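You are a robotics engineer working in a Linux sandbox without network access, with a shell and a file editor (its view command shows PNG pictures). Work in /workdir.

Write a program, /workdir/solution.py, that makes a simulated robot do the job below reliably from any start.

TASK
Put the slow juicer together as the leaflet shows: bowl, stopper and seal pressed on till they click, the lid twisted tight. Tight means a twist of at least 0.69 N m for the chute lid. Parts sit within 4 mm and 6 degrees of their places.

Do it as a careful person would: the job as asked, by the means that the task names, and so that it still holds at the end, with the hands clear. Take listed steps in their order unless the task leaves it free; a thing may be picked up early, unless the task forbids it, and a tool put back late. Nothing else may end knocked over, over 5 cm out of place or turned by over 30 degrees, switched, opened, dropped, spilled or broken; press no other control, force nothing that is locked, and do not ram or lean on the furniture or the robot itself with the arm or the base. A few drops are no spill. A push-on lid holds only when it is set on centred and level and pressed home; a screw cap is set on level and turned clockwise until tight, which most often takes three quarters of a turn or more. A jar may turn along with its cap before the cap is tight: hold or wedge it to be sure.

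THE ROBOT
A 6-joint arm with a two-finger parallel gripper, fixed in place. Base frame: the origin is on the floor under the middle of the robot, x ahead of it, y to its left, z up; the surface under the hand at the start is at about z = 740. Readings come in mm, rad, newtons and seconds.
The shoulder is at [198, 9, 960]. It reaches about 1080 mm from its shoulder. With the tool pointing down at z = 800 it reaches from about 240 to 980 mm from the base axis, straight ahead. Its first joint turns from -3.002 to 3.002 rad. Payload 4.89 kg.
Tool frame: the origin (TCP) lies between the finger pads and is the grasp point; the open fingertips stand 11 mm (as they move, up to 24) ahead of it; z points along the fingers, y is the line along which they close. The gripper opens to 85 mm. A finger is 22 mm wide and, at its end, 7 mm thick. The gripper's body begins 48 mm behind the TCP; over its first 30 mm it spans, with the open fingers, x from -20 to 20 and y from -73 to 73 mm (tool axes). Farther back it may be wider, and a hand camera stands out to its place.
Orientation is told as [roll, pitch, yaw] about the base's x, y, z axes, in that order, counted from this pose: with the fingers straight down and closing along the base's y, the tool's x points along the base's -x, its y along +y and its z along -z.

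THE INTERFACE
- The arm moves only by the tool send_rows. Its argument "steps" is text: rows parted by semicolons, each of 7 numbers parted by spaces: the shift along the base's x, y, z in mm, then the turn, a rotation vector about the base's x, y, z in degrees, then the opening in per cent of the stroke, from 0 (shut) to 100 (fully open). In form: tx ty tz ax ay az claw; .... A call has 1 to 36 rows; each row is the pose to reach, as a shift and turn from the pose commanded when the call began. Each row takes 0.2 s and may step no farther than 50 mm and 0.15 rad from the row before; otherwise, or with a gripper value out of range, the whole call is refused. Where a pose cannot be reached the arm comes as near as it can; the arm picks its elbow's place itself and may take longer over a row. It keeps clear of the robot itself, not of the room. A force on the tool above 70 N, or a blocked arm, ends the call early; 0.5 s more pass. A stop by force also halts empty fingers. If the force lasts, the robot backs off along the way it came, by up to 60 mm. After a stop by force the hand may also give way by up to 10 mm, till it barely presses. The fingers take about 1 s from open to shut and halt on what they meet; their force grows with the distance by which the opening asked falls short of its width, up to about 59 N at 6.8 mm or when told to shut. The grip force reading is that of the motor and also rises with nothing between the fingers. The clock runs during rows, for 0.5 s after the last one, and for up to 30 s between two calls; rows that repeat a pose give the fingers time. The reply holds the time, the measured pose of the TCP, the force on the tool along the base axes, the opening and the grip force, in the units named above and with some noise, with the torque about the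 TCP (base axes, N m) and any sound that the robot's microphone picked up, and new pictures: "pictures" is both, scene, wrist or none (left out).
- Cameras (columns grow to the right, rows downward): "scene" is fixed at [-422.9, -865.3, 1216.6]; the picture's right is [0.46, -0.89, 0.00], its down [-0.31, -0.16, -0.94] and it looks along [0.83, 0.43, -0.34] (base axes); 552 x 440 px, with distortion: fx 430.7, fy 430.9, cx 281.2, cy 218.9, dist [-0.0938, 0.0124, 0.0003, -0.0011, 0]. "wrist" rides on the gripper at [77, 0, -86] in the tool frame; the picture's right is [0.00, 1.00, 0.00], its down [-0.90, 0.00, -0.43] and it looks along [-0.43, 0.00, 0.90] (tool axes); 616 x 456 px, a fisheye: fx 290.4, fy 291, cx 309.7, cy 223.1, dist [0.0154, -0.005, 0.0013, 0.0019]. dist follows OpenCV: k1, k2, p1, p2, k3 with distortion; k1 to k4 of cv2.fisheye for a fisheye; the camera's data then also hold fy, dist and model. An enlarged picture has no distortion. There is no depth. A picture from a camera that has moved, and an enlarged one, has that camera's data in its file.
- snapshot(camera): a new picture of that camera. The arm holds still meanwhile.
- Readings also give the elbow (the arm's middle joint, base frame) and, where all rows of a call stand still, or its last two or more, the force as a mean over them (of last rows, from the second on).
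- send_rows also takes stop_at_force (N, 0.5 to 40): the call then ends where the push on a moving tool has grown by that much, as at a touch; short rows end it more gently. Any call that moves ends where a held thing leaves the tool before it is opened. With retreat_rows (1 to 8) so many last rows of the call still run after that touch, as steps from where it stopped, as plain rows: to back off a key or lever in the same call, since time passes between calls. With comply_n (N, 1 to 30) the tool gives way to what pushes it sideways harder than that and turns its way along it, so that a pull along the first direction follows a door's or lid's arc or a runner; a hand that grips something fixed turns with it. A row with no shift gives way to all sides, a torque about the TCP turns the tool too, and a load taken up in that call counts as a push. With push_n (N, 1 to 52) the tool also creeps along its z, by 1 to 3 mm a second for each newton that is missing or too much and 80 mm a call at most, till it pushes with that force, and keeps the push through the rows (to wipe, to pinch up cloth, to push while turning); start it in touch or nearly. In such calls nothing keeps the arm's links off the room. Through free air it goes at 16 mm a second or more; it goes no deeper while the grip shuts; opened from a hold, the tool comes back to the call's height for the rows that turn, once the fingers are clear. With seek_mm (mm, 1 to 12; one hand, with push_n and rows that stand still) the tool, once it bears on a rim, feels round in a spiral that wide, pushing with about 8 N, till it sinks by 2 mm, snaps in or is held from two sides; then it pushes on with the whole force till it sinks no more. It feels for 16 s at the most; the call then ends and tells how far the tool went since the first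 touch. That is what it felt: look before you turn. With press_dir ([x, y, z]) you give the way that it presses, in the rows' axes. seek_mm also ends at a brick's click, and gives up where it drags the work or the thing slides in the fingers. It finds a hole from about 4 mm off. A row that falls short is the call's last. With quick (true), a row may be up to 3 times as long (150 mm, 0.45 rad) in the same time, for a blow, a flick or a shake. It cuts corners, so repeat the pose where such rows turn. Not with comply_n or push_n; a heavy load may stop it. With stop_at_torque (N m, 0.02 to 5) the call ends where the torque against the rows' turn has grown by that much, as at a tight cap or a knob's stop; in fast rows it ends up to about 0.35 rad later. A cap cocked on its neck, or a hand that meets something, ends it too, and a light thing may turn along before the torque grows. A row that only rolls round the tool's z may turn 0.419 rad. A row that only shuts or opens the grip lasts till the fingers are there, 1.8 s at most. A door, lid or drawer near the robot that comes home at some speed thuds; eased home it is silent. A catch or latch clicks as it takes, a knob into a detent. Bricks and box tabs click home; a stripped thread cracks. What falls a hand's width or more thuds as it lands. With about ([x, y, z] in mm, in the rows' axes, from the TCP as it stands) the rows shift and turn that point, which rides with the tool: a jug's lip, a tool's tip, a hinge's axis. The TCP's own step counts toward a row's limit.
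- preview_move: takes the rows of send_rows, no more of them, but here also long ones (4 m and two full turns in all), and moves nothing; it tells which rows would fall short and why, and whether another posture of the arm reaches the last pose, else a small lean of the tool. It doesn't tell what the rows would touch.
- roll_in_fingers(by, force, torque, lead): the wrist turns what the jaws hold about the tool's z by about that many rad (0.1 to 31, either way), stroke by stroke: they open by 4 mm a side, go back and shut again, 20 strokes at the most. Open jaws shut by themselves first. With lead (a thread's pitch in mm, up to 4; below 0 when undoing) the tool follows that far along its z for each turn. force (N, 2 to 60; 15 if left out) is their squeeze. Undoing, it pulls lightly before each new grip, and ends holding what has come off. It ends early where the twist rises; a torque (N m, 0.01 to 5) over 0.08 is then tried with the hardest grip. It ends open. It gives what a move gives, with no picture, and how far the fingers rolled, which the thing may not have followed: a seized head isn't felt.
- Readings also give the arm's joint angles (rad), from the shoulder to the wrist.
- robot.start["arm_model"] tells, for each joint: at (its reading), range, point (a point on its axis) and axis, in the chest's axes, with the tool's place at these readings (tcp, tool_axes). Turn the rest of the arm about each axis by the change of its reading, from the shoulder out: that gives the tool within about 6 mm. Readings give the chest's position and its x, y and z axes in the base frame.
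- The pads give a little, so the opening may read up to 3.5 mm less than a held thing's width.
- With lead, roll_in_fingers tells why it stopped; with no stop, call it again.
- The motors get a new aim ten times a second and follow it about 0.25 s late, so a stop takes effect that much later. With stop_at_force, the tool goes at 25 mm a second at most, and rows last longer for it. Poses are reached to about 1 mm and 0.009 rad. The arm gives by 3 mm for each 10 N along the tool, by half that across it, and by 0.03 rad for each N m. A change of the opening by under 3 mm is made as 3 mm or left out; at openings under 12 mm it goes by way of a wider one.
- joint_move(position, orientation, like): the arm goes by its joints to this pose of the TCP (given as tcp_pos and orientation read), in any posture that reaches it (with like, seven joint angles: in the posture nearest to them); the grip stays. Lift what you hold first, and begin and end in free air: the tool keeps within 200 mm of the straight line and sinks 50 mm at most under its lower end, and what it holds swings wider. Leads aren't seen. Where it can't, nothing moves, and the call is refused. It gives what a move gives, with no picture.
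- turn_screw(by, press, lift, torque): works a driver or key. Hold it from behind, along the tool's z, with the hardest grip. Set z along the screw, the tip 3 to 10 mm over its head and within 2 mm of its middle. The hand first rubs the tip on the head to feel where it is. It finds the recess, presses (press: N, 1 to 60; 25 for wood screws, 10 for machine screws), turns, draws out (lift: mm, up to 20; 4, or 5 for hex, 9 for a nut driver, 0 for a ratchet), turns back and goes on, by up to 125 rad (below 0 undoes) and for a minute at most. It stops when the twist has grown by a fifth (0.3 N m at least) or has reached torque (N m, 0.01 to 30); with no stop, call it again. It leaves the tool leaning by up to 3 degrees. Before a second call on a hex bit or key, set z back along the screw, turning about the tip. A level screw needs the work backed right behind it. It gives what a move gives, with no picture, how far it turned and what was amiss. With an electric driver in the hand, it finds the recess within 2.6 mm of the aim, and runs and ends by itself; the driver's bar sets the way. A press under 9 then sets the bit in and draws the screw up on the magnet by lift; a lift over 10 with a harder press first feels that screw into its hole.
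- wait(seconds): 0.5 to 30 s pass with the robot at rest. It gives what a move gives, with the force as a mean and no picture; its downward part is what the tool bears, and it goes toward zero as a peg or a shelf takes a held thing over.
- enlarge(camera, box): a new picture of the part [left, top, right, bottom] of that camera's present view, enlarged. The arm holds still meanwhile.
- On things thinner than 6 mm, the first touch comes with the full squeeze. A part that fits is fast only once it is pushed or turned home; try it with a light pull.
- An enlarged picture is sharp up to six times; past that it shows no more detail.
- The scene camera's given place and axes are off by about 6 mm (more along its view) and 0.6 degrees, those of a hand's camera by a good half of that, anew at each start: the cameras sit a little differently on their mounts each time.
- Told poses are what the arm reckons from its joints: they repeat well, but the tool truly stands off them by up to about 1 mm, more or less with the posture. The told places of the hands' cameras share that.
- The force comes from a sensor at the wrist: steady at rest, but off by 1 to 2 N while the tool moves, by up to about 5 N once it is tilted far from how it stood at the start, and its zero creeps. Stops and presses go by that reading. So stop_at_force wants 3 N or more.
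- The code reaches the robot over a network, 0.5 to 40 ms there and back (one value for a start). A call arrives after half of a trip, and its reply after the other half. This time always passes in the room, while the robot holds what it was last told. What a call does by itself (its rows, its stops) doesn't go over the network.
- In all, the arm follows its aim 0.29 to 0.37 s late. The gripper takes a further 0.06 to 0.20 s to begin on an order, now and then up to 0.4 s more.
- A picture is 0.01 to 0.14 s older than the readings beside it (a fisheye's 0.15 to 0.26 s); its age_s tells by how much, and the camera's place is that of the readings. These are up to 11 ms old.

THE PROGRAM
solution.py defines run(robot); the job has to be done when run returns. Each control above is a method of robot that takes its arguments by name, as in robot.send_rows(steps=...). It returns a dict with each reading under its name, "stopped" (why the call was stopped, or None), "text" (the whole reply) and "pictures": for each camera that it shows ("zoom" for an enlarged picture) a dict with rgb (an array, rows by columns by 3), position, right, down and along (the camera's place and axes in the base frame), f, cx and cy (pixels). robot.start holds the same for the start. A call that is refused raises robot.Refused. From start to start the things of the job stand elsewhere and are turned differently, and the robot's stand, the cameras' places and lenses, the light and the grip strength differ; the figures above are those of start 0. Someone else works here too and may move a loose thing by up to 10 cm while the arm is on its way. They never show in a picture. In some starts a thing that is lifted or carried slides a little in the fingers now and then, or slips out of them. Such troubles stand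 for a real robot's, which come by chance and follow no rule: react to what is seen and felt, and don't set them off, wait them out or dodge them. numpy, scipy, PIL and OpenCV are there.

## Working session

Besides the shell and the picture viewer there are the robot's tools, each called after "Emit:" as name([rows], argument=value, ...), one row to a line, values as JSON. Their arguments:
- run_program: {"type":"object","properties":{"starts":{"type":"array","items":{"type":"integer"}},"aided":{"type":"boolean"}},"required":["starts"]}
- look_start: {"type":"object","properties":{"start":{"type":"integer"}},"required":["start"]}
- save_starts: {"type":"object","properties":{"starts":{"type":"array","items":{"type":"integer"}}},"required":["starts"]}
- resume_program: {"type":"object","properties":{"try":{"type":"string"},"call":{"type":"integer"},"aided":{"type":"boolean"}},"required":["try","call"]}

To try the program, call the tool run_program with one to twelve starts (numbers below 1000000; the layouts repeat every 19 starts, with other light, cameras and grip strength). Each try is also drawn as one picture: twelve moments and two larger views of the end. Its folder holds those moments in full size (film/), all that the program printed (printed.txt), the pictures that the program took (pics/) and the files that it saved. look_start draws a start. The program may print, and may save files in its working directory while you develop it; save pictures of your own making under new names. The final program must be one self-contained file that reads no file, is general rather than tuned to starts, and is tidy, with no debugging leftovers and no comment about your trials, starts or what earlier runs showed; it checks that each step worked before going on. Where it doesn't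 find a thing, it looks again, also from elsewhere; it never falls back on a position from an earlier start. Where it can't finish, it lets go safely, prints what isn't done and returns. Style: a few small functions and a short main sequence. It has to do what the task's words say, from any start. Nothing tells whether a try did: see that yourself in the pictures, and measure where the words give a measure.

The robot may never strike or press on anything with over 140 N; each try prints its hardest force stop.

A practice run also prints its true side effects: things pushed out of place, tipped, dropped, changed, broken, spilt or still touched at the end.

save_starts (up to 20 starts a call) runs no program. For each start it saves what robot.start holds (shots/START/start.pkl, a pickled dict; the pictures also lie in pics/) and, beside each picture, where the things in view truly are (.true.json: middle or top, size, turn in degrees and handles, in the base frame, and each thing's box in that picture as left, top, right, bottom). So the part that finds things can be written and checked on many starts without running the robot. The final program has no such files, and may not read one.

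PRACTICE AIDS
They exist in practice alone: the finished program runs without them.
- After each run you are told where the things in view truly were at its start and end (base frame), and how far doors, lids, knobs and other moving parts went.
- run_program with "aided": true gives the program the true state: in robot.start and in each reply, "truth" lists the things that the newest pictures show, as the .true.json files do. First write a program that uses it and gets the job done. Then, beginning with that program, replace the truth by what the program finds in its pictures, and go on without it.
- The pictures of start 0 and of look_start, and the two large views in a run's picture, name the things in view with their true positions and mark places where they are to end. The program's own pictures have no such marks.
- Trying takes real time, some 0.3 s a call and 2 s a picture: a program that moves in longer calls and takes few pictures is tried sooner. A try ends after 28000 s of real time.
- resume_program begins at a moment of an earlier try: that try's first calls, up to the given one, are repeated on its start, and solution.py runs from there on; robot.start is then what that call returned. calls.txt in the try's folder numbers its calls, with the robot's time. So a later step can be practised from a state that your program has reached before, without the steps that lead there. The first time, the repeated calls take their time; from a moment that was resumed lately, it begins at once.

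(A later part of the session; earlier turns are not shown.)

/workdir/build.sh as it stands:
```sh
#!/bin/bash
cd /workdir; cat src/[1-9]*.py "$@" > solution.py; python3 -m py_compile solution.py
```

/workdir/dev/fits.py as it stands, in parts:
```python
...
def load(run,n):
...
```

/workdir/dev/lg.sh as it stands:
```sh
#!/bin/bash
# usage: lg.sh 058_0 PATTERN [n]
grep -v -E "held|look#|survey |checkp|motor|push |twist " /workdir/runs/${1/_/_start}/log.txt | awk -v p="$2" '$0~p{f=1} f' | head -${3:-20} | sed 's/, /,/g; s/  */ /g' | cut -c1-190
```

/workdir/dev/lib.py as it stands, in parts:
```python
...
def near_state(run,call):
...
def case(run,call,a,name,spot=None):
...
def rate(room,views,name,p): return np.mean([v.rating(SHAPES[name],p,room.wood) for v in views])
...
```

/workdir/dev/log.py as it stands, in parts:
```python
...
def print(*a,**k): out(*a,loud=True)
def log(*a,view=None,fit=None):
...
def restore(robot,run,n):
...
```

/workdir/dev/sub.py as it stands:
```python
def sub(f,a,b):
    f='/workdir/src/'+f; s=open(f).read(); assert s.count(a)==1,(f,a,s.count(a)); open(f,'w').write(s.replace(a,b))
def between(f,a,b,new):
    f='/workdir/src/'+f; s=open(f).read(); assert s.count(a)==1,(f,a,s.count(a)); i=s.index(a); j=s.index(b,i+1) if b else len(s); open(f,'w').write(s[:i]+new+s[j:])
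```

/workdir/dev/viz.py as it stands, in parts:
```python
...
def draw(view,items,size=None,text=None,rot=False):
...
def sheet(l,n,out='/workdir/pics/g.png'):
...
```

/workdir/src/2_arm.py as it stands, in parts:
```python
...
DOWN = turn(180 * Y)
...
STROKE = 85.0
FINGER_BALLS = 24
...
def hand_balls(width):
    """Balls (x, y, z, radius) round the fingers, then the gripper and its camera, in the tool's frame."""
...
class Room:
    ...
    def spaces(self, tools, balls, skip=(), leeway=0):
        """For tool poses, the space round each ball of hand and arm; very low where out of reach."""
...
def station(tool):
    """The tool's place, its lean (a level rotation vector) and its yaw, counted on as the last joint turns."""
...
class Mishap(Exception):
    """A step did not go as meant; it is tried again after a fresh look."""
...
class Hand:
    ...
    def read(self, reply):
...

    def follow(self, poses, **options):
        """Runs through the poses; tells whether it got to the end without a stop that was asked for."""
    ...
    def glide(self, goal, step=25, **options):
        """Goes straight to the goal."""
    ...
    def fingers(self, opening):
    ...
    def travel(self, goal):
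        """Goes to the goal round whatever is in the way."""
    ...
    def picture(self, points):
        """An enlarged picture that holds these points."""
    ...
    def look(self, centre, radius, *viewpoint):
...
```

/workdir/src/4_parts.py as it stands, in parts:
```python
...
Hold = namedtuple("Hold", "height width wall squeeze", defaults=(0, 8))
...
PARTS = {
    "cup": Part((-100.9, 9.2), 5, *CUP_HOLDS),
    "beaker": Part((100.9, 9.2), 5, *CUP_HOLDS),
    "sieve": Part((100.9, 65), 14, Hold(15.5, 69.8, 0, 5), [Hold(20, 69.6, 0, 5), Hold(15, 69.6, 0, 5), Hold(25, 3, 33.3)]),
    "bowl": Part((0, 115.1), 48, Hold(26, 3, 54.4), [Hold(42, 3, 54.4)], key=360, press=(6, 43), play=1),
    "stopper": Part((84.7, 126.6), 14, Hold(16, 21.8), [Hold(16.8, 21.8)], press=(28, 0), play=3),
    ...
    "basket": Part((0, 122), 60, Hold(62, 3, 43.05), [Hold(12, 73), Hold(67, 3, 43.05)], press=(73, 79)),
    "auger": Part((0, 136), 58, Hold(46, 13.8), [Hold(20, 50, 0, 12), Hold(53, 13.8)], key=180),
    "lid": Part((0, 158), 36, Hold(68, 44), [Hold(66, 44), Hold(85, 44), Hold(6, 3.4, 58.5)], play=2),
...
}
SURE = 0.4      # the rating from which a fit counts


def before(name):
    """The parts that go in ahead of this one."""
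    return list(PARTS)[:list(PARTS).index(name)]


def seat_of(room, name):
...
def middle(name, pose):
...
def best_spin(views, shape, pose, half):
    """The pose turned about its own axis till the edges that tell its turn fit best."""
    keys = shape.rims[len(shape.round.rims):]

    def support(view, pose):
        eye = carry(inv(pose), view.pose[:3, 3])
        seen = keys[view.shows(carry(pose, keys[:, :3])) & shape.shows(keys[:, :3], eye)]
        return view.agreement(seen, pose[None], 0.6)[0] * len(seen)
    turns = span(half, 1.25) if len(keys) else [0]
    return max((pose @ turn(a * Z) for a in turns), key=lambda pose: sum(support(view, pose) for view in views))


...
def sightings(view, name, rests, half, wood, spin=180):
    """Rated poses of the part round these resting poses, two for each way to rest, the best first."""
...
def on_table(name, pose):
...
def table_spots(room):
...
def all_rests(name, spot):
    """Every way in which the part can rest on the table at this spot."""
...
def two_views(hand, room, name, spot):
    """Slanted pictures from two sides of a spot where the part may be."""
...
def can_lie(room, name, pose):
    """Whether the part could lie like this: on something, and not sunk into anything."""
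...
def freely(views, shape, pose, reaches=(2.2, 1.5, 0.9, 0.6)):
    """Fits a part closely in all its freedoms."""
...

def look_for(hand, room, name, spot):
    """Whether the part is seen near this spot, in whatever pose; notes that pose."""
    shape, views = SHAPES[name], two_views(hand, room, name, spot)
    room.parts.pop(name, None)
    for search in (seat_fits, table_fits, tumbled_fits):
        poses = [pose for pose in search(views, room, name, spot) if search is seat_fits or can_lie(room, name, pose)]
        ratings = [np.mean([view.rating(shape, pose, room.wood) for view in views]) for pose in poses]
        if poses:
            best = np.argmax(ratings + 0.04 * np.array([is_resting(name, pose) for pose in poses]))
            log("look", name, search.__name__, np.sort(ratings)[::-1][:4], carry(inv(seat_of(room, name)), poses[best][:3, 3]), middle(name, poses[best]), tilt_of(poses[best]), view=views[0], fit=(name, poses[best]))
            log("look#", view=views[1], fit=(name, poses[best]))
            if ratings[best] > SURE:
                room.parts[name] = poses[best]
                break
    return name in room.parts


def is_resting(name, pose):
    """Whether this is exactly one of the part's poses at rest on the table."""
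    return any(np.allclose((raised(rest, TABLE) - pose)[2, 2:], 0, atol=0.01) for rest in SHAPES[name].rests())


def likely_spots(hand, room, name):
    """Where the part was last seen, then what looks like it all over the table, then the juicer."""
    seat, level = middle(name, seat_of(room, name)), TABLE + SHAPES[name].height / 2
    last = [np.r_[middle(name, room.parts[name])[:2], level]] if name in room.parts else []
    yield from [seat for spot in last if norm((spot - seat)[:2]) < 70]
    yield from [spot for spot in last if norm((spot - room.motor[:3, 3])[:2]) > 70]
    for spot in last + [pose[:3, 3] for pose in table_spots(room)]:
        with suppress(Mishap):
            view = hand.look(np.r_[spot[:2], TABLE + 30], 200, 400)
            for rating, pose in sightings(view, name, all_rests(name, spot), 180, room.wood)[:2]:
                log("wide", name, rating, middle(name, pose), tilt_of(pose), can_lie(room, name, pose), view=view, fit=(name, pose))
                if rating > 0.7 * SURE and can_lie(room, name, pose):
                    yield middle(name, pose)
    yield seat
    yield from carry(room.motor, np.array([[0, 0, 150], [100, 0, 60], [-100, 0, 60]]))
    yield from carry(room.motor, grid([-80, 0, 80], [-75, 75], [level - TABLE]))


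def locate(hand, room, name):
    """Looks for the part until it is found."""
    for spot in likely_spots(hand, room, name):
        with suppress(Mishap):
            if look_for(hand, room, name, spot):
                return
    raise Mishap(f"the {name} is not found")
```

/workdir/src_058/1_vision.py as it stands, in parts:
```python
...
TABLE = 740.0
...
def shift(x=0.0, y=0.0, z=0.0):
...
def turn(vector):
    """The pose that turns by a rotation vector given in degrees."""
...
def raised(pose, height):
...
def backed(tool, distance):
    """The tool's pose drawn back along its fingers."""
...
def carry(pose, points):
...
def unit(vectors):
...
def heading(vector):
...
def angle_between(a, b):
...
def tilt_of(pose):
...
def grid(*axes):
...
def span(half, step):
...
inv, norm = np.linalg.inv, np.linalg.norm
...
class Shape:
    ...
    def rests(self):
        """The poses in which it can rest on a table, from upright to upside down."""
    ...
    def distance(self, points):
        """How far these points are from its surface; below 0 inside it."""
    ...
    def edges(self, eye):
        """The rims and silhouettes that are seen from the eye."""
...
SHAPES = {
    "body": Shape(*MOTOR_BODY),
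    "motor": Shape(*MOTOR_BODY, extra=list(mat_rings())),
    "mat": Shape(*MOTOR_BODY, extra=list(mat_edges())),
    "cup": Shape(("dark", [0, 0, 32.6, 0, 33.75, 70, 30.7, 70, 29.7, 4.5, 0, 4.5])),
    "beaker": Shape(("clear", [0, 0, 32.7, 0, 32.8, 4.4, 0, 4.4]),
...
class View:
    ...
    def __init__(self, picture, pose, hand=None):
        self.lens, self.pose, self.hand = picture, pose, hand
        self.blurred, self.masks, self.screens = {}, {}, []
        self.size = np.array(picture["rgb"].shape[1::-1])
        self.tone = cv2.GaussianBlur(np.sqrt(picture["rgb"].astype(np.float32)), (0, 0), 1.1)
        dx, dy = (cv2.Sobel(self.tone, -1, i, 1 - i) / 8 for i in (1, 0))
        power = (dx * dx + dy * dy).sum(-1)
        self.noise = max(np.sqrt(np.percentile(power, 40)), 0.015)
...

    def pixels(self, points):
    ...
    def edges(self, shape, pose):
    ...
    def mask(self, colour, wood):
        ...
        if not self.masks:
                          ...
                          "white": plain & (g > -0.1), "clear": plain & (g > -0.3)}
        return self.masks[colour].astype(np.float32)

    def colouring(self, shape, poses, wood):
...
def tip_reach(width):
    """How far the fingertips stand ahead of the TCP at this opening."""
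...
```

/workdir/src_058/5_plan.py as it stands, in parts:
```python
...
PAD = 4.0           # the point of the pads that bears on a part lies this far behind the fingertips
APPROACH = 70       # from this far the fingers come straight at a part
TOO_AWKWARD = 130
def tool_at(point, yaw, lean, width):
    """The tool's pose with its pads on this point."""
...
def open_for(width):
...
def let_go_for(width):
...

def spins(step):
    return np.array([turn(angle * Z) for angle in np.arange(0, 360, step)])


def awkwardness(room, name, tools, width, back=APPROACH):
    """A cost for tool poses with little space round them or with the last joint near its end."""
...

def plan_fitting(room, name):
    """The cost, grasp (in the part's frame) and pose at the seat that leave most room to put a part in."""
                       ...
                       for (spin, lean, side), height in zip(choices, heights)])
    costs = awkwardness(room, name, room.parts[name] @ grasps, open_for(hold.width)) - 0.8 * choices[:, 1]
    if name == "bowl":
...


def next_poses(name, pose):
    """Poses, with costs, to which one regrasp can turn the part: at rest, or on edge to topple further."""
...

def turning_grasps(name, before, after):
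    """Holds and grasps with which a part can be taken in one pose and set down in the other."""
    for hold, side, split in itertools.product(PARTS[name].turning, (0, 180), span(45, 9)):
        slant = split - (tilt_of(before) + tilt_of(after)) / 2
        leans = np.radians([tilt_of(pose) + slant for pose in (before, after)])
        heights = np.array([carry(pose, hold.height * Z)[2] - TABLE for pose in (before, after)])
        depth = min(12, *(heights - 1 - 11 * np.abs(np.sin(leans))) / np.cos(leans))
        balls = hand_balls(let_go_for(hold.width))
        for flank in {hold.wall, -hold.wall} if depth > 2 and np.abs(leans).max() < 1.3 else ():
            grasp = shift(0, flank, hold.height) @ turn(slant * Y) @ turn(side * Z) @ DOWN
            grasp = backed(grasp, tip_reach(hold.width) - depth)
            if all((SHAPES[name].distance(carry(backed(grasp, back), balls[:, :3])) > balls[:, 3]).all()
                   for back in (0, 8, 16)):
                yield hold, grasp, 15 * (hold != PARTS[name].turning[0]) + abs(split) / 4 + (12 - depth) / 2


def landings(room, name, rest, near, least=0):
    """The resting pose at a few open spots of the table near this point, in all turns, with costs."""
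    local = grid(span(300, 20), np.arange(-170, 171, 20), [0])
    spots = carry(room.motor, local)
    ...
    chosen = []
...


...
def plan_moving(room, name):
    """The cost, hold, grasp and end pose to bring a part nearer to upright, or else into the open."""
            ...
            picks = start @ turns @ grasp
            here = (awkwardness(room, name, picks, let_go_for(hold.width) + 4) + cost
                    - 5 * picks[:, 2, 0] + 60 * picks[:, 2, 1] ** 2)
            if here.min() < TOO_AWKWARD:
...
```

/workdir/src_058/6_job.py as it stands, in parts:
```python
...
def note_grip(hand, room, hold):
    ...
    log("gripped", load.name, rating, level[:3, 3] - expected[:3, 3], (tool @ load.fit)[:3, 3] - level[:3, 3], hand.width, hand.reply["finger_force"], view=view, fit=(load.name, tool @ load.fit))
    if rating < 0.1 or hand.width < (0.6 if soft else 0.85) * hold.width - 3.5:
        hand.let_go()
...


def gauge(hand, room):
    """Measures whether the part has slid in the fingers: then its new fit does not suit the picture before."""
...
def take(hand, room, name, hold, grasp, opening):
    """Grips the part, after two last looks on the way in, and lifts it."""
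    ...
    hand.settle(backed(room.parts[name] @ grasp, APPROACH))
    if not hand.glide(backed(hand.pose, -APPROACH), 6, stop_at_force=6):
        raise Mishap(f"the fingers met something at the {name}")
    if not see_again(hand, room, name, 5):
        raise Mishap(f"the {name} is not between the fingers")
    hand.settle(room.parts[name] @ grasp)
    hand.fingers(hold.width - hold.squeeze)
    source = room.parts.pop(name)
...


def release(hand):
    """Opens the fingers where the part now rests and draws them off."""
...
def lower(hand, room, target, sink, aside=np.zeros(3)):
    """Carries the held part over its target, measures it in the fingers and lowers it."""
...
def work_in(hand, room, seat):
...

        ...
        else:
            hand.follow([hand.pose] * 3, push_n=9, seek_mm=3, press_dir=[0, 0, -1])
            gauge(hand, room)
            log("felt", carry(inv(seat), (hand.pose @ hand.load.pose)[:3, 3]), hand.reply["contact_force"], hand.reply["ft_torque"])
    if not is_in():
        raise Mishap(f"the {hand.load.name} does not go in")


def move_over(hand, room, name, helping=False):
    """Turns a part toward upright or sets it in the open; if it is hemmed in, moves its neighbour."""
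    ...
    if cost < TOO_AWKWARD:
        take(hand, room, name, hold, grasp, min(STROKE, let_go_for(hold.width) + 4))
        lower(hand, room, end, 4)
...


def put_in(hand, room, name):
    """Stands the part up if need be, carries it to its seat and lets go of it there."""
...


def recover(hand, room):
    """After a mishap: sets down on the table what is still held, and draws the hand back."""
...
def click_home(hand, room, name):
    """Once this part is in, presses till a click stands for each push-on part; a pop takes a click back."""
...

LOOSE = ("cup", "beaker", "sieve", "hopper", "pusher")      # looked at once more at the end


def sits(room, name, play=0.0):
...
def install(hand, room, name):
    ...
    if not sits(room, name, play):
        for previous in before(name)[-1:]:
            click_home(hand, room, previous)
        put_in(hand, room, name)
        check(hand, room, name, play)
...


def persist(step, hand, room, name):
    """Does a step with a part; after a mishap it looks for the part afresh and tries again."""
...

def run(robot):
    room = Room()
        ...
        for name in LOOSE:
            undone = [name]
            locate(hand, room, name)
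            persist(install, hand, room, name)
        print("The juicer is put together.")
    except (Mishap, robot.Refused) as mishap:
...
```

```bash
cd /workdir; cat > /tmp/ed.py <<'E'
exec(open('/workdir/dev/sub.py').read())
sub('1_vision.py','''        self.size = np.array(picture["rgb"].shape[1::-1])
''','''        self.size = np.array(picture["rgb"].shape[1::-1])
        self.unexplained = np.ones(self.size[::-1], np.float32)
''')
sub('1_vision.py','''        return self.masks[colour].astype(np.float32)
''','''        return self.masks[colour] * self.unexplained

    def explain(self, points):
        """Keeps the colours of a known thing with these corners from counting for a part."""
        cv2.fillConvexPoly(self.unexplained, cv2.convexHull(np.int32(self.pixels(points).clip(-9999, 9999))), 0)
''')
sub('1_vision.py','''    turns = span(half, 1.25) if len(keys) else [0]''','''xx''') if 0 else None
sub('4_parts.py','''    turns = span(half, 1.25) if len(keys) else [0]''','''    turns = span(half, 1.25 if half < 90 else 70 / shape.radius) if len(keys) else [0]''')
between('4_parts.py','def likely_spots(','def locate(','''def suspects(view, room, name, spot):
    """Rated spots of a wide view where something unknown looks like the part."""
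    for corners in grid([-143, 143], [-60, 60], [8]), [(x, y, 1.87 * (y - 243)) for x in (-110, 310) for y in (243, 386)]:
        view.explain(carry(room.motor, np.array(corners)))
    for other, pose in {"body": room.motor, **room.parts}.items():
        if other != name:
            view.explain(carry(pose, SHAPES[other].hull))
    return [(rating, middle(name, pose)) for rating, pose in sightings(view, name, all_rests(name, spot), 180, room.wood)
            if can_lie(room, name, pose)][:2]


def likely_spots(hand, room, name):
    """Where the part was last seen, then what looks like it all over the table, then the juicer."""
    seat, level = middle(name, seat_of(room, name)), TABLE + SHAPES[name].height / 2
    last, faint = [np.r_[middle(name, room.parts[name])[:2], level]] if name in room.parts else [], []
    yield from [seat for spot in last if norm((spot - seat)[:2]) < 70]
    yield from [spot for spot in last if norm((spot - room.motor[:3, 3])[:2]) > 70]
    for spot in last + [pose[:3, 3] for pose in table_spots(room)]:
        with suppress(Mishap):
            view = hand.look(np.r_[spot[:2], TABLE + 30], 200, 400)
            for rating, seen in suspects(view, room, name, spot):
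                log("wide", name, rating, carry(inv(room.motor), seen), view=view)
                faint.append((rating, seen))
                if rating > 0.8 * SURE:
                    yield seen
    yield seat
    yield from [seen for _, seen in sorted(faint, key=lambda s: -s[0])[:6]]
    yield from carry(room.motor, np.array([[0, 0, 150], [100, 0, 60], [-100, 0, 60]]))
    yield from carry(room.motor, grid([-160, -80, 0, 80, 160], [-75, 75], [level - TABLE]))


''')
E
python3 /tmp/ed.py; cat > dev/t15.py <<'E'
exec(open('/workdir/dev/lib.py').read())
def wide(run,call,ns,name):
    hand,room=near_state(run,call); room.parts.pop(name,None); ims=[]
    for n in ns:
        v=load(run,n)[1]; d=v.pose[:3,:3]@unit(np.r_[(v.size/2-[v.lens['cx'],v.lens['cy']])/v.lens['f'],1]); spot=v.pose[:3,3]+d*(770-v.pose[2,3])/d[2]; t=time.time()
        print(n,[(round(float(r),2),carry(inv(room.motor),p).round().tolist()) for r,p in suspects(v,room,name,spot)],round(time.time()-t))
        im=draw(v,[]); im[v.unexplained==0]//=2; ims.append(cv2.resize(im,(300,300)))
    return ims
ims=wide('058_start1',590,[147,149,151,157,167,173,183],'pusher')+wide('058_start0',130,[103,113,115,123,133],'cup'); sheet(ims,4)
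E
python3 dev/t15.py
```

```text
147 [(0.13, [137.0, 165.0, 44.0]), (0.11, [121.0, 150.0, 23.0])] 4
149 [(0.24, [269.0, -337.0, 23.0]), (0.21, [129.0, -284.0, 23.0])] 4
151 [(0.19, [455.0, 98.0, 23.0]), (0.17, [429.0, 77.0, 44.0])] 4
157 [(0.24, [-125.0, 211.0, 23.0]), (0.17, [-106.0, 222.0, 44.0])] 3
167 [(0.16, [-157.0, 209.0, 44.0]), (0.14, [-97.0, 199.0, 23.0])] 3
173 [(0.34, [-296.0, -367.0, 23.0]), (0.28, [-304.0, -328.0, 23.0])] 4
183 [(0.3, [-52.0, -334.0, 23.0]), (0.29, [91.0, -319.0, 23.0])] 4
103 [(0.42, [173.0, -328.0, 33.0]), (0.37, [142.0, -280.0, 33.0])] 3
113 [(0.3, [51.0, 93.0, 33.0]), (0.22, [58.0, 93.0, 33.0])] 3
115 [(0.16, [73.0, 51.0, 33.0]), (0.15, [82.0, 22.0, 35.0])] 3
123 [(0.44, [-189.0, -7.0, 35.0]), (0.4, [-180.0, -18.0, 33.0])] 3
133 [(0.47, [-189.0, -322.0, 33.0]), (0.41, [-192.0, -316.0, 33.0])] 3
```

View /workdir/pics/g.png

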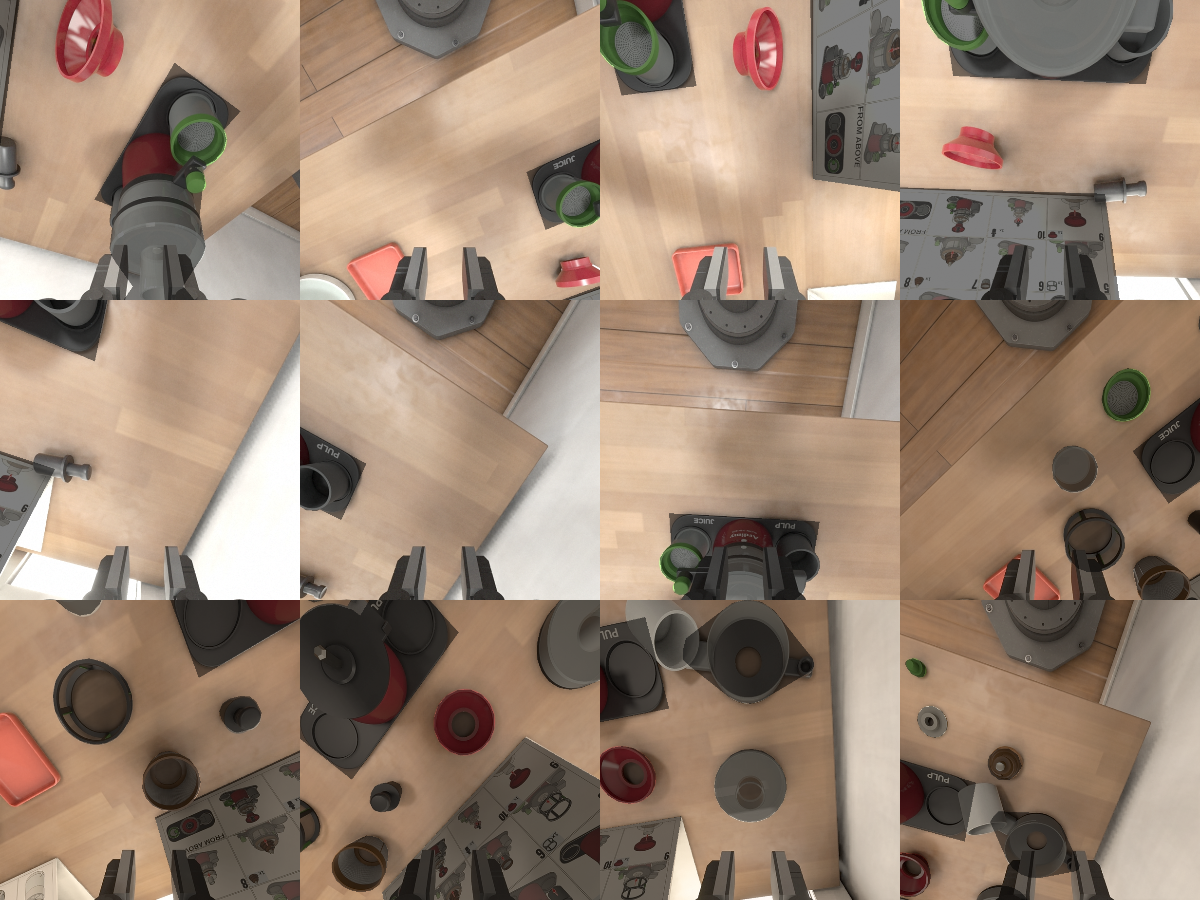

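```bash
cd /workdir; cat > /tmp/ed.py <<'E'
exec(open('/workdir/dev/sub.py').read())
sub('4_parts.py','''    for corners in grid([-143, 143], [-60, 60], [8]), [(x, y, 1.87 * (y - 243)) for x in (-110, 310) for y in (243, 386)]:
        view.explain(carry(room.motor, np.array(corners)))
''','''    mat, leaflet = grid([-143, 143], [-60, 60], [8]), grid([-100, 310], [243], [0]) + [[[0, 0, 0]], [[0, 143, 268]]]
    for corners in mat, np.vstack(leaflet), grid([-700, 700], [-700, -245], [0]), grid([-800, -402], [-300, 600], [0]):
        view.explain(carry(room.motor, corners))
''')
between('4_parts.py','def look_for(','def is_resting(','''def look_for(hand, room, name, spot):
    """Whether the part is seen near this spot, in whatever pose; notes that pose."""
    views, found = two_views(hand, room, name, spot), [(SURE, None)]
    room.parts.pop(name, None)
    for search, enough in (seat_fits, 0.45), (table_fits, 0.6), (tumbled_fits, 0):
        for pose in search(views, room, name, spot):
            if search is seat_fits or can_lie(room, name, pose):
                rating = np.mean([view.rating(SHAPES[name], pose, room.wood) for view in views])
                found.append((rating + 0.04 * is_resting(name, pose), pose))
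        rating, pose = max(found, key=lambda s: s[0])
        top = max(found[1:], key=lambda s: s[0], default=None)
        if top: log("look", name, search.__name__, np.sort([s[0] for s in found[1:]])[::-1][:4], carry(inv(seat_of(room, name)), top[1][:3, 3]), carry(inv(room.motor), middle(name, top[1])), tilt_of(top[1]), view=views[0], fit=(name, top[1])); log("look#", view=views[1], fit=(name, top[1]))
        if pose is not None and rating > enough:
            room.parts[name] = pose
            return True
    return False


''')
E
python3 /tmp/ed.py; python3 dev/t15.py; cat runs/05[458]_start*/log.txt | grep -E " look .* table_fits" | awk '{gsub(/[\[,\]]/," "); if ($6>0.4) print $4, $6}' | sort | awk '{a[$1]=a[$1]" "$2} END{for(k in a) print k a[k]}' | cut -c1-260
```

```text
147 [(0.13, [137.0, 165.0, 44.0]), (0.11, [121.0, 150.0, 23.0])] 4
149 [(0.09, [126.0, -44.0, 44.0]), (0.09, [87.0, -75.0, 23.0])] 5
151 [(0.19, [455.0, 98.0, 23.0]), (0.17, [429.0, 77.0, 44.0])] 4
157 [(0.24, [-125.0, 211.0, 23.0]), (0.19, [-106.0, 222.0, 44.0])] 4
167 [(0.16, [-157.0, 209.0, 44.0]), (0.15, [-97.0, 199.0, 23.0])] 4
173 [(0.1, [-77.0, -75.0, 23.0]), (0.08, [-101.0, -106.0, 23.0])] 4
183 [(0.16, [-98.0, -18.0, 44.0]), (0.12, [100.0, -27.0, 44.0])] 4
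103 [(0.18, [121.0, -26.0, 35.0])] 3
113 [(0.3, [51.0, 93.0, 33.0]), (0.22, [58.0, 93.0, 33.0])] 3
115 [(0.16, [73.0, 51.0, 33.0]), (0.15, [82.0, 22.0, 35.0])] 3
123 [(0.44, [-189.0, -7.0, 35.0]), (0.4, [-180.0, -18.0, 33.0])] 3
133 [(0.16, [-153.0, -24.0, 33.0]), (0.14, [-172.0, -46.0, 35.0])] 3
sieve 0.87 0.89 0.9 0.9
basket 0.67 0.75 0.78 0.82 0.83
hopper 0.63 0.8 0.86 0.86 0.87 0.87 0.87 0.88 0.88 0.91 0.91 0.92 0.94
lid 0.5 0.51 0.51 0.51 0.52 0.52 0.52 0.52 0.52 0.53 0.53 0.53 0.55 0.55 0.55 0.56 0.57 0.57 0.58 0.58 0.59 0.59 0.59
auger 0.56 0.69 0.69 0.7 0.72
beaker 0.42 0.43 0.44 0.47 0.5 0.55 0.56 0.72 0.73 0.77
stopper 0.42 0.43 0.43 0.44 0.45 0.45 0.45 0.46 0.6 0.67 0.68 0.68 0.68 0.69 0.73 0.73 0.73 0.74 0.74 0.74 0.74 0.75 0.75 0.75 0.75 0.75 0.75 0.76 0.76 0.76 0.76 0.77 0.77 0.77 0.77 0.77 0.77 0.77 0.77 0.77 0.78 0.78 0.78 0.78 0.78 0.78 0.79 0.79 0.79 0.79 0.7
cup 0.42 0.58 0.59 0.78 0.82 0.89
seal 0.85 0.87 0.89 0.9
bowl 0.43 0.51 0.64 0.69 0.72 0.76 0.77 0.79 0.82
```

```bash
cd /workdir; cat > /tmp/ed.py <<'E'
exec(open('/workdir/dev/sub.py').read())
sub('4_parts.py','''    mat, leaflet = grid([-143, 143], [-60, 60], [8]), grid([-100, 310], [243], [0]) + [[[0, 0, 0]], [[0, 143, 268]]]
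    for corners in mat, np.vstack(leaflet), grid([-700, 700], [-700, -245], [0]), grid([-800, -402], [-300, 600], [0]):
''','''    for corners in BACKDROP:
''')
sub('4_parts.py','''SURE = 0.4      # the rating from which a fit counts
''','''SURE = 0.4      # the rating from which a fit counts

# Corners, in the motor's frame, of its mat, of the leaflet and of what lies beyond the table's edges.
BACKDROP = [grid([-143, 143], [-60, 60], [8]),
            np.vstack([grid([-100, 310], [243], [0]), grid([-100, 310], [386], [268])]),
            grid([-700, 700], [-700, -245], [0]), grid([-800, -402], [-300, 600], [0])]
''')
sub('4_parts.py','(table_fits, 0.6)','(table_fits, 0.53)')
E
python3 /tmp/ed.py; dev/lg.sh 058_19 "DROP seal" 28 | cut -c1-170; echo; dev/lg.sh 058_10 "DROP seal" 26 | cut -c1-170
```

```text
 406 959.1 DROP seal [-8,-9,205]
 408 961.7 seal: -
 413 975.0 look seal seat_fits [0.02,0.02,0.01,0.01] [-0.55,0.11,29.93] [467.04,-438.56,898.68] 1.34 #121
 413 975.0 look seal tumbled_fits [0.76,0.76,0.76,0.76] [-22.72,-18.95,13.9] [469.41,-409.31,868.75] 179.88 #123
 413 975.0 turning seal 40.51 [1.5,47.7,0,16] [-5.45,7.16,36.6] [3.06,8.4,-20.0] 179.88 180.0 [160.19,147.09,-121.8]
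 416 1008.7 see seal 0.82 [-0.2,-0.05,0.0] 0.03 #125
 422 1017.7 see seal 0.67 [-0.23,-0.11,0.0] 0.05 #126
 425 1025.0 gripped seal 0.74 [-1.53,-0.21,0.0] [-0.29,-0.21,0.9] 54.9 37.6 #127
 426 1027.5 ! send_rows {'heard': 'pop'} [470.4,-408.4,946.1]
 426 1027.5 seal: the seal has left the fingers
 431 1038.8 look seal seat_fits [0.05,0.03,0.03,0.01] [-0.5,-0.49,-0.98] [466.67,-437.82,867.76] 2.02 #128
 431 1038.8 look seal tumbled_fits [0.76,0.74,0.41,0.38] [-12.54,-21.19,32.66] [462.92,-420.22,890.62] 123.48 #130
 578 1281.6 seal: a click is missing
 583 1291.9 look seal seat_fits [0.06,0.02,0.02,0.02] [-0.44,-0.45,4.31] [466.67,-438.35,873.05] 1.83 #132
 583 1291.9 look seal tumbled_fits [0.83,0.83,0.82,0.81] [-10.63,-22.97,27.3] [460.89,-417.93,883.51] 143.56 #134
 751 1565.7 seal: a click is missing
 756 1575.9 look seal seat_fits [0.03,0.03,0.02,0.02] [-0.08,-0.15,0.63] [466.45,-438.51,869.38] 1.75 #136
 756 1575.9 look seal tumbled_fits [0.83,0.82,0.82,0.82] [-16.6,-21.4,27.29] [465.55,-414.98,883.27] 146.85 #138
 916 1848.3 seal: a click is missing
 921 1858.4 look seal seat_fits [0.05,0.04,0.04,0.03] [-0.14,-0.49,20.3] [466.4,-438.09,889.05] 1.84 #140
 921 1858.4 look seal tumbled_fits [0.88,0.88,0.88,0.87] [-21.33,-25.9,22.94] [463.95,-404.95,877.81] 175.09 #142
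1075 2119.0 seal: a click is missing
1080 2129.4 look seal seat_fits [0.03,0.03,0.03,0.03] [0.21,-0.25,32.02] [466.49,-438.94,900.76] 2.04 #144
1080 2129.4 look seal tumbled_fits [0.89,0.89,0.89,0.89] [-17.36,-30.87,23.24] [457.6,-404.3,878.11] 175.69 #146
1251 2419.9 seal: a click is missing
1256 2430.2 look seal seat_fits [0.04,0.04,0.03,0.03] [0.21,0.56,35.04] [466.86,-439.26,903.79] 0.8 #148
```

```bash
cd /workdir; dev/lg.sh 058_19 "plan seal" 26 | cut -c1-170; python3 dev/fits.py 058_start10 123 125 127 130 cols=4 size=300
```

```text
 400 879.7 plan seal 24.01 [-0.0,-0.0,-75.01] [-0.0,-0.0,-75.0]
 402 885.9 see seal 0.81 [0.56,0.88,0.0] 0.0 #107
 405 891.4 see seal 0.74 [-0.18,0.17,0.0] 0.0 #108
 408 894.6 gripped seal 0.79 [-0.1,0.13,0.0] [-0.09,0.44,0.66] 18.0 7.5 #109
 410 896.4 gauge seal 0.79 0.79 0.71 [0.0,-0.0,0.0] [-0.0,-0.0,-0.0] 17.6 #110
 412 901.5 gauge seal 0.79 0.79 0.78 [0.0,-0.0,0.0] [0.0,0.0,0.0] 17.6 #111
 415 906.0 lowered [0.31,-0.38,39.8] [-0.4,0.3,1.1] True
 417 910.9 gauge seal 0.79 0.26 0.19 [0.72,0.77,-0.68] [0.25,-0.5,-0.02] 25.2 #112
 417 910.9 seal: the seal has shifted in the fingers
 418 913.3 ! send_rows {'heard': 'pop'} [396.4,-509.5,943.9]
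 427 933.2 look seal table_fits [0.9,0.9,0.89,0.89] [-39.71,-149.8,-121.8] [318.24,-375.33,746.95] 0.0 #113
 427 933.2 plan seal 23.96 [-0.0,-0.0,-75.0] [-0.0,-0.0,-75.0]
 429 941.0 see seal 0.85 [0.12,-0.09,0.0] 0.0 #115
 433 947.6 see seal 0.76 [0.0,0.43,0.0] 0.0 #116
 436 951.1 gripped seal 0.77 [0.41,0.36,0.0] [-0.0,0.0,0.0] 18.0 7.9 #117
 438 952.8 gauge seal 0.77 0.77 0.77 [-0.0,-0.0,0.0] [-0.0,0.0,-0.0] 17.6 #118
 440 957.6 gauge seal 0.77 0.77 0.82 [0.0,0.0,0.0] [-0.0,-0.0,-0.0] 17.6 #119
 443 962.2 lowered [0.03,0.58,35.7] [0.1,0.4,1.7] True
 449 972.9 look seal seat_fits [0.69,0.69,0.49,0.3] [-0.59,0.23,1.25] [396.55,-509.07,870.0] 1.01 #120
 458 988.3 ! send_rows {'heard': 'snap'} [396.5,-509.8,888.2]
 463 997.8 look seal seat_fits [0.68,0.68,0.31,0.3] [0.0,-0.0,0.49] [396.06,-509.34,869.24] 0.23 #122
 463 997.8 plan frame 2.08 [-0.0,0.0,-90.0] [-0.0,-0.0,-60.0]
 465 1003.0 see frame 0.65 [-0.55,-0.22,0.0] 0.0 #124
 470 1010.6 see frame 0.72 [1.26,0.91,0.0] 1.38 #125
 473 1013.7 gripped frame 0.84 [-0.0,0.13,0.0] [0.0,0.0,0.0] 6.4 40.8 #126
 475 1015.5 gauge frame 0.84 0.49 0.83 [-0.07,2.39,1.73] [-2.47,-0.02,-0.02] 6.4 #127
```

View /workdir/pics/g.png

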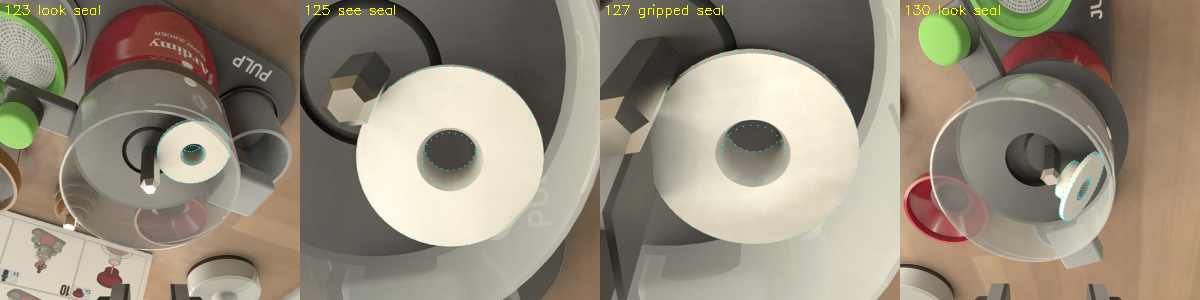

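```bash
cd /workdir; cat runs/05[458]_start*/log.txt | grep -E " gripped " | sed 's/\[[^]]*\]//g' | awk '{print $4, int($6+0.5)}' | sort -k1,1 -k2,2n | uniq -c | awk '{a[$2]=a[$2]" "$3"x"$1} END{for(k in a) print k a[k]}'
cat > /tmp/ed.py <<'E'
exec(open('/workdir/dev/sub.py').read())
sub('5_plan.py','''def plan_fitting(room, name):''','''def picking_costs(room, name, tools, hold, opening):
    """The awkwardness of taking a part, and more where the fingers would shut on something else as well."""
    shut = room.spaces(tools, hand_balls(hold.width + 4), [name])[:, :FINGER_BALLS].min(axis=1)
    return awkwardness(room, name, tools, opening) + 40 * np.maximum(0, -1 - shut)


def plan_fitting(room, name):''')
sub('5_plan.py','costs = awkwardness(room, name, room.parts[name] @ grasps, open_for(hold.width)) - 0.8','costs = picking_costs(room, name, room.parts[name] @ grasps, hold, open_for(hold.width)) - 0.8')
between('5_plan.py','def turning_grasps(','def landings(','''def turning_grasps(name, before, after):
    """Holds and grasps with which a part can be taken in one pose and set down in the other."""
    variants = [(12, 0)] if is_resting(name, before) else grid([12, 5], [0, -7, 7])
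    for hold, side, split, (deepest, aside) in itertools.product(PARTS[name].turning, (0, 180), span(45, 9), variants):
        slant = split - (tilt_of(before) + tilt_of(after)) / 2
        leans = np.radians([tilt_of(pose) + slant for pose in (before, after)])
        heights = np.array([carry(pose, hold.height * Z)[2] - TABLE for pose in (before, after)])
        depth = min(deepest, *(heights - 1 - 11 * np.abs(np.sin(leans)) + aside * np.sin(leans)) / np.cos(leans))
        balls = hand_balls(let_go_for(hold.width))
        cost = 15 * (hold != PARTS[name].turning[0]) + abs(split) / 4 + (12 - depth) / 2 + abs(aside)
        for flank in {hold.wall, -hold.wall} if depth > 2 and np.abs(leans).max() < 1.3 else ():
            grasp = shift(0, flank, hold.height) @ turn(slant * Y) @ shift(-aside) @ turn(side * Z) @ DOWN
            grasp = backed(grasp, tip_reach(hold.width) - depth)
            if all((SHAPES[name].distance(carry(backed(grasp, back), balls[:, :3])) > balls[:, 3]).all()
                   for back in (0, 8, 16)):
                yield hold, grasp, cost


''')
sub('5_plan.py','''            here = (awkwardness(room, name, picks, let_go_for(hold.width) + 4) + cost
''','''            here = (picking_costs(room, name, picks, hold, turning_opening(room, name, hold)) + cost
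''')
sub('5_plan.py','''def spins(step):''','''def turning_opening(room, name, hold):
    """The opening for taking a part to turn it; narrower where it lies on or in something."""
    return min(STROKE, hold.width + (18 if is_resting(name, room.parts[name]) else 11))


def spins(step):''')
sub('6_job.py','take(hand, room, name, hold, grasp, min(STROKE, let_go_for(hold.width) + 4))','take(hand, room, name, hold, grasp, turning_opening(room, name, hold))')
sub('6_job.py','''    if not hand.glide(backed(hand.pose, -APPROACH), 6, stop_at_force=6):
        raise Mishap(f"the fingers met something at the {name}")
''','''    if not hand.glide(backed(hand.pose, -APPROACH), 6, stop_at_force=6):
        short = (inv(hand.pose) @ room.parts[name] @ grasp)[2, 3]
        if short > 4:
            raise Mishap(f"the fingers met something at the {name}")
        grasp = backed(grasp, max(0, short) + 1)
''')
sub('6_job.py','''    if rating < 0.1 or hand.width < (0.6 if soft else 0.85) * hold.width - 3.5:''','''    if rating < 0.1 or not (0.6 if soft else 0.85) * hold.width - 3.5 < hand.width < hold.width + 5:''')
sub('6_job.py','''press_dir=[0, 0, -1])
            gauge(hand, room)
''','''press_dir=[0, 0, -1])
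            with suppress(Mishap):
                gauge(hand, room)
''')
sub('6_job.py','''        for previous in before(name)[-1:]:
            click_home(hand, room, previous)
        put_in''','''        if name in RESTS_ON:
            review(hand, room, RESTS_ON[name])
        elif before(name) and on_table(name, room.parts[name]):
            click_home(hand, room, before(name)[-1])
        put_in''')
sub('6_job.py','''      # looked at once more at the end
''','''      # looked at once more at the end
RESTS_ON = {"sieve": "beaker", "pusher": "hopper"}
''')
sub('6_job.py','''def run(robot):''','''def review(hand, room, name):
    """Looks whether a loose part still sits in its place, and puts it back if not."""
    locate(hand, room, name)
    persist(install, hand, room, name)


def run(robot):''')
sub('6_job.py','''            undone = [name]
            locate(hand, room, name)
            persist(install, hand, room, name)
''','''            undone = [name]
            review(hand, room, name)
''')
sub('4_parts.py','Hold(20, 50, 0, 12)','Hold(20, 53, 0, 15)')
E
python3 /tmp/ed.py; cat > dev/t16.py <<'E'
exec(open('/workdir/dev/lib.py').read())
def tryplan(run,call,n,name,pose=None):
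    hand,room=near_state(run,call); room.failed_grasps=[]; room.parts[name]=load(run,n)[2][1] if pose is None else pose; t=time.time()
    c,h,g,e=plan_moving(room,name); print(run,name,round(tilt_of(room.parts[name])),round(c),h and list(h),h and (station(room.parts[name]@g)[3:],carry(inv(room.motor),(room.parts[name]@g@shift(z=tip_reach(h.width)))[:3,3]),(inv(room.motor)@room.parts[name]@g)[:3,1],round(tilt_of(e))),round(time.time()-t),'s'); return room
tryplan('058_start10',410,123,'seal')
room,views,spot=case('058_start19',600,184,'auger'); 
p=room.motor@shift(-16.9,-14.2,177.3)@turn(220*Z)@turn(45*Y)@shift(z=-29.6); p=freely(views,SHAPES['auger'],best_spin(views,SHAPES['auger'],p,180)); print(rate(room,views,'auger',p))
tryplan('058_start19',600,184,'auger',p)
E
python3 dev/t16.py; dev/lg.sh 058_14 "DROP stopper" 12 | cut -c1-150
```

```text
sieve 68x5 69x9 70x14
basket 3x3 4x23 6x1
hopper 1x5 2x7 3x4 4x11 5x1 6x1 7x1
lid 43x9 44x18
auger 14x24 56x1
beaker 66x10 67x27 68x1 70x1
stopper 20x7 21x108
frame 4x3 5x5 6x11 7x3
cup 62x1 66x11 67x20 68x2
seal 16x1 17x3 18x5 19x6 20x7 21x5 55x1
pusher 28x19
bowl 4x32 5x2 6x1
058_start10 seal 180 84 [1.5, 47.7, 0, 16] (array([ -5.1 ,  -7.58, -33.39]), array([-21.47, -24.94, 128.15]), array([-0.98, -0.2 , -0.  ]), 180) 8 s
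0.5505479867896759
 183 362.5 DROP stopper [4,-138,130]
 184 364.0 ! send_rows {'heard': 'thud'} [353.0,-426.9,865.8]
 185 365.7 stopper: -
 190 378.4 look stopper table_fits [0.27,0.26,0.26,0.2] [-101.88,-75.52,-126.6] [425.23,-443.65,754.0] 0.0 #44
 192 401.3 wide stopper 0.74 [429.66,-446.63,754.0] 0.0 True #46
 196 411.6 look stopper table_fits [0.36,0.35,0.34,0.27] [-103.16,-65.68,-126.6] [433.09,-449.7,754.0] 0.0 #47
 196 411.6 look stopper tumbled_fits [0.73,0.73,0.72,0.7] [-103.73,-73.05,-125.81] [431.32,-447.17,754.11] 18.03 #49
 196 411.6 turning stopper inf None
 200 443.2 look auger table_fits [0.72,0.72,0.69,0.67] [-63.87,-139.22,-136.0] [413.24,-365.58,769.6] 0.0 #51
 200 443.2 turning auger 0.12 [20,50,0,12] [0.0,0.0,-56.29] [0.0,0.0,-60.0] 0.0 0.0 [3.79,19.03,0.0]
 202 462.2 see auger 0.69 [-0.34,0.48,0.0] 1.62 #53
 206 469.0 see auger 0.6 [-0.04,0.4,0.0] 1.36 #54Traceback (most recent call last):
  File "/workdir/dev/t16.py", line 8, in <module>
    tryplan('058_start19',600,184,'auger',p)
    ~~~~~~~^^^^^^^^^^^^^^^^^^^^^^^^^^^^^^^^^
  File "/workdir/dev/t16.py", line 4, in tryplan
    c,h,g,e=plan_moving(room,name); print(run,name,round(tilt_of(room.parts[name])),round(c),h and list(h),h and (station(room.parts[name]@g)[3:],carry(inv(room.motor),(room.parts[name]@g@shift(z=tip_reach(h.width)))[:3,3]),(inv(room.motor)@room.parts[name]@g)[:3,1],round(tilt_of(e))),round(time.time()-t),'s'); return room
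                                                                                    ~~~~~^^^
OverflowError: cannot convert float infinity to integer
```

```bash
cd /workdir; cat > /tmp/ed.py <<'E'
exec(open('/workdir/dev/sub.py').read())
sub('5_plan.py','''    shut = room.spaces(tools, hand_balls(hold.width + 4), [name])[:, :FINGER_BALLS].min(axis=1)
''','''    fingers = hand_balls(hold.width)[:FINGER_BALLS]
    swept = np.vstack([fingers + out * np.sign(fingers) * [0, 1, 0, 0] for out in (-4, 3)])
    shut = room.spaces(tools, swept, [name])[:, :len(swept)].min(axis=1)
''')
sub('6_job.py','hold.width + 5:','hold.width + 6:')
E
python3 /tmp/ed.py; cat >> dev/lib.py <<'E'
def why(room,name,top=6):
    start=room.parts[name]; turns = turn(heading(-start[2, :2]) * Z) @ spins(10); res=[]
    same = min(SHAPES[name].rests(), key=lambda rest: abs(tilt_of(rest) - tilt_of(start)))
    for rest,detour in [*(next_poses(name,start) if tilt_of(same) else []),(same,110)]:
        n=0
        for hold,grasp,cost in turning_grasps(name,start,raised(rest,TABLE)):
            picks=start@turns@grasp; op=turning_opening(room,name,hold); here=picking_costs(room,name,picks,hold,op)+cost-5*picks[:,2,0]+60*picks[:,2,1]**2; i=here.argmin(); n+=1
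            sp=np.min([room.spaces(backed(picks[i:i+1],b),hand_balls(op),[name])[0] for b in (0,21,70)],axis=0)
            res.append((round(here[i]),round(tilt_of(rest)),hold.height,round(cost),'fing',sp[:24].min().round(1),'rest',sp[24:].min().round(1),sp[24:].argmin(),'lean',round(angle_between(picks[i,:3,2],-Z))))
        print(' rest',round(tilt_of(rest)),n,'grasps')
    for r in sorted(res)[:top]: print('  ',*r)
def tryplan(run,call,n,name,pose=None):
    hand,room=near_state(run,call); room.failed_grasps=[]; room.parts[name]=load(run,n)[2][1] if pose is None else pose; t=time.time()
    c,h,g,e=plan_moving(room,name); print(run,name,round(tilt_of(room.parts[name])),np.round(c),h and list(h),h and (station(room.parts[name]@g)[3:],carry(inv(room.motor),(room.parts[name]@g@shift(z=tip_reach(h.width)))[:3,3]),(inv(room.motor)@room.parts[name]@g)[:3,1],round(tilt_of(e))),round(time.time()-t),'s')
    if c>100: why(room,name)
    return room
E
cat > dev/t16.py <<'E'
exec(open('/workdir/dev/lib.py').read())
tryplan('058_start10',410,123,'seal')
room,views,spot=case('058_start19',600,184,'auger'); 
p=room.motor@shift(-16.9,-14.2,177.3)@turn(220*Z)@turn(45*Y)@shift(z=-29.6); p=freely(views,SHAPES['auger'],best_spin(views,SHAPES['auger'],p,180))
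tryplan('058_start19',600,184,'auger',p)
tryplan('058_start14',196,49,'stopper')
E
python3 dev/t16.py
```

```text
058_start10 seal 180 113.0 [1.5, 47.7, 0, 16] (array([ -0.18,  -0.01, -93.4 ]), array([-17.48, -14.28, 129.22]), array([-0.67,  0.75,  0.  ]), 180) 8 s
 rest 68 60 grasps
 rest 68 60 grasps
 rest 180 116 grasps
   113 180 1.5 10 fing 4.2 rest -2.3 5 lean 0
   113 180 1.5 10 fing 4.2 rest -2.3 5 lean 0
   118 180 1.5 10 fing 4.2 rest -2.3 9 lean 0
   118 180 1.5 10 fing 4.2 rest -2.3 9 lean 0
   118 180 1.5 13 fing 4.3 rest -2.7 5 lean 9
   118 180 1.5 13 fing 4.3 rest -2.7 5 lean 9
058_start19 auger 45 inf None None 15 s
 rest 0 228 grasps
 rest 0 228 grasps
   161 0 20 15 fing -2.9 rest 5.1 5 lean 5
   161 0 20 15 fing -2.9 rest 5.1 5 lean 5
   170 0 20 15 fing -2.9 rest 5.1 9 lean 5
   170 0 20 15 fing -2.9 rest 5.1 9 lean 5
   175 0 20 17 fing -2.9 rest 3.9 5 lean 4
   175 0 20 17 fing -2.9 rest 3.9 5 lean 4
058_start14 stopper 18 38.0 [16.8, 21.8, 0, 8] (array([-23.95, -13.32, -54.21]), array([-18.36, -65.64,  12.33]), array([-0.98,  0.17, -0.05]), 0) 7 s
```

```bash
cd /workdir; cat > /tmp/ed.py <<'E'
exec(open('/workdir/dev/sub.py').read())
between('6_job.py','def move_over(','def put_in(','''def drag(hand, room, name):
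    """Draws a part that the fingers cannot get round toward the open, their closed tips on its top."""
    points = carry(room.parts[name], SHAPES[name].hull)
    top = points[points[:, 2] > points[:, 2].max() - 3].mean(axis=0)
    in_juicer = norm((top - room.motor[:3, 3])[:2]) < 60
    goal = room.motor if in_juicer else landings(room, name, shift(), top, 60)[0][0]
    choices = grid(span(180, 15), [0, -15, -30, -45])
    tools = np.array([tool_at(top + PAD * Z, yaw, lean, 0) for yaw, lean in choices])
    costs = awkwardness(room, name, tools, 0) - choices[:, 1] / 2
    log("drag", name, costs.min(), carry(inv(room.motor), top), carry(inv(room.motor), goal[:3, 3]))
    if costs.min() > TOO_AWKWARD:
        raise Mishap(f"there is no room to take the {name}")
    tool, way = tools[costs.argmin()], unit((goal[:3, 3] - top) * [1, 1, 0])
    hand.fingers(0)
    hand.travel(backed(tool, 50))
    hand.glide(backed(tool, -8), 4, stop_at_force=4)
    hand.follow([shift(*step * way) @ hand.pose for step in range(2, 40, 2)], push_n=4, comply_n=10)
    hand.glide(backed(hand.pose, 50), 10)


def move_over(hand, room, name, helping=False):
    """Turns a part toward upright or sets it in the open; if it is hemmed in, moves its neighbour or drags it."""
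    cost, hold, grasp, end = plan_moving(room, name)
    log("turning", name, cost, hold and list(hold), *([station(room.parts[name] @ grasp)[3:], station(end @ grasp)[3:], tilt_of(room.parts[name]), tilt_of(end), middle(name, end) - middle(name, room.parts[name])] if hold else []))
    gaps = {other: SHAPES[other].distance(carry(inv(pose) @ room.parts[name], SHAPES[name].hull)).min()
            for other, pose in room.parts.items() if other != name and on_table(other, pose)}
    if cost < TOO_AWKWARD:
        take(hand, room, name, hold, grasp, turning_opening(room, name, hold))
        lower(hand, room, end, 4)
        release(hand)
    elif helping or min(gaps.values(), default=99) > 60:
        drag(hand, room, name)
    else:
        neighbour = min(gaps, key=gaps.get)
        locate(hand, room, neighbour)
        move_over(hand, room, neighbour, helping=True)
    locate(hand, room, name)


''')
E
python3 /tmp/ed.py; cat > dev/e4.py <<'E'
def run(robot):
    global LOUD
    hand,room=restore(robot,'058_start19',576); hand.read(robot.start); LOUD=True; QUIET.update(['held','look#','push','see','gripped','gauge','twist'])
    try:
        recover(hand,room); locate(hand,room,'auger'); persist(install,hand,room,'auger')
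    except Exception as e: print(repr(e),traceback.format_exc())
E
./build.sh dev/log.py dev/e4.py; sed -n '574,578p' runs/058_start19/calls.txt | cut -c1-100
```

```text
574 1250.5 s send_rows
575 1251.8 s send_rows
576 1253.2 s send_rows
577 1256.4 s send_rows
578 1259.4 s send_rows
```

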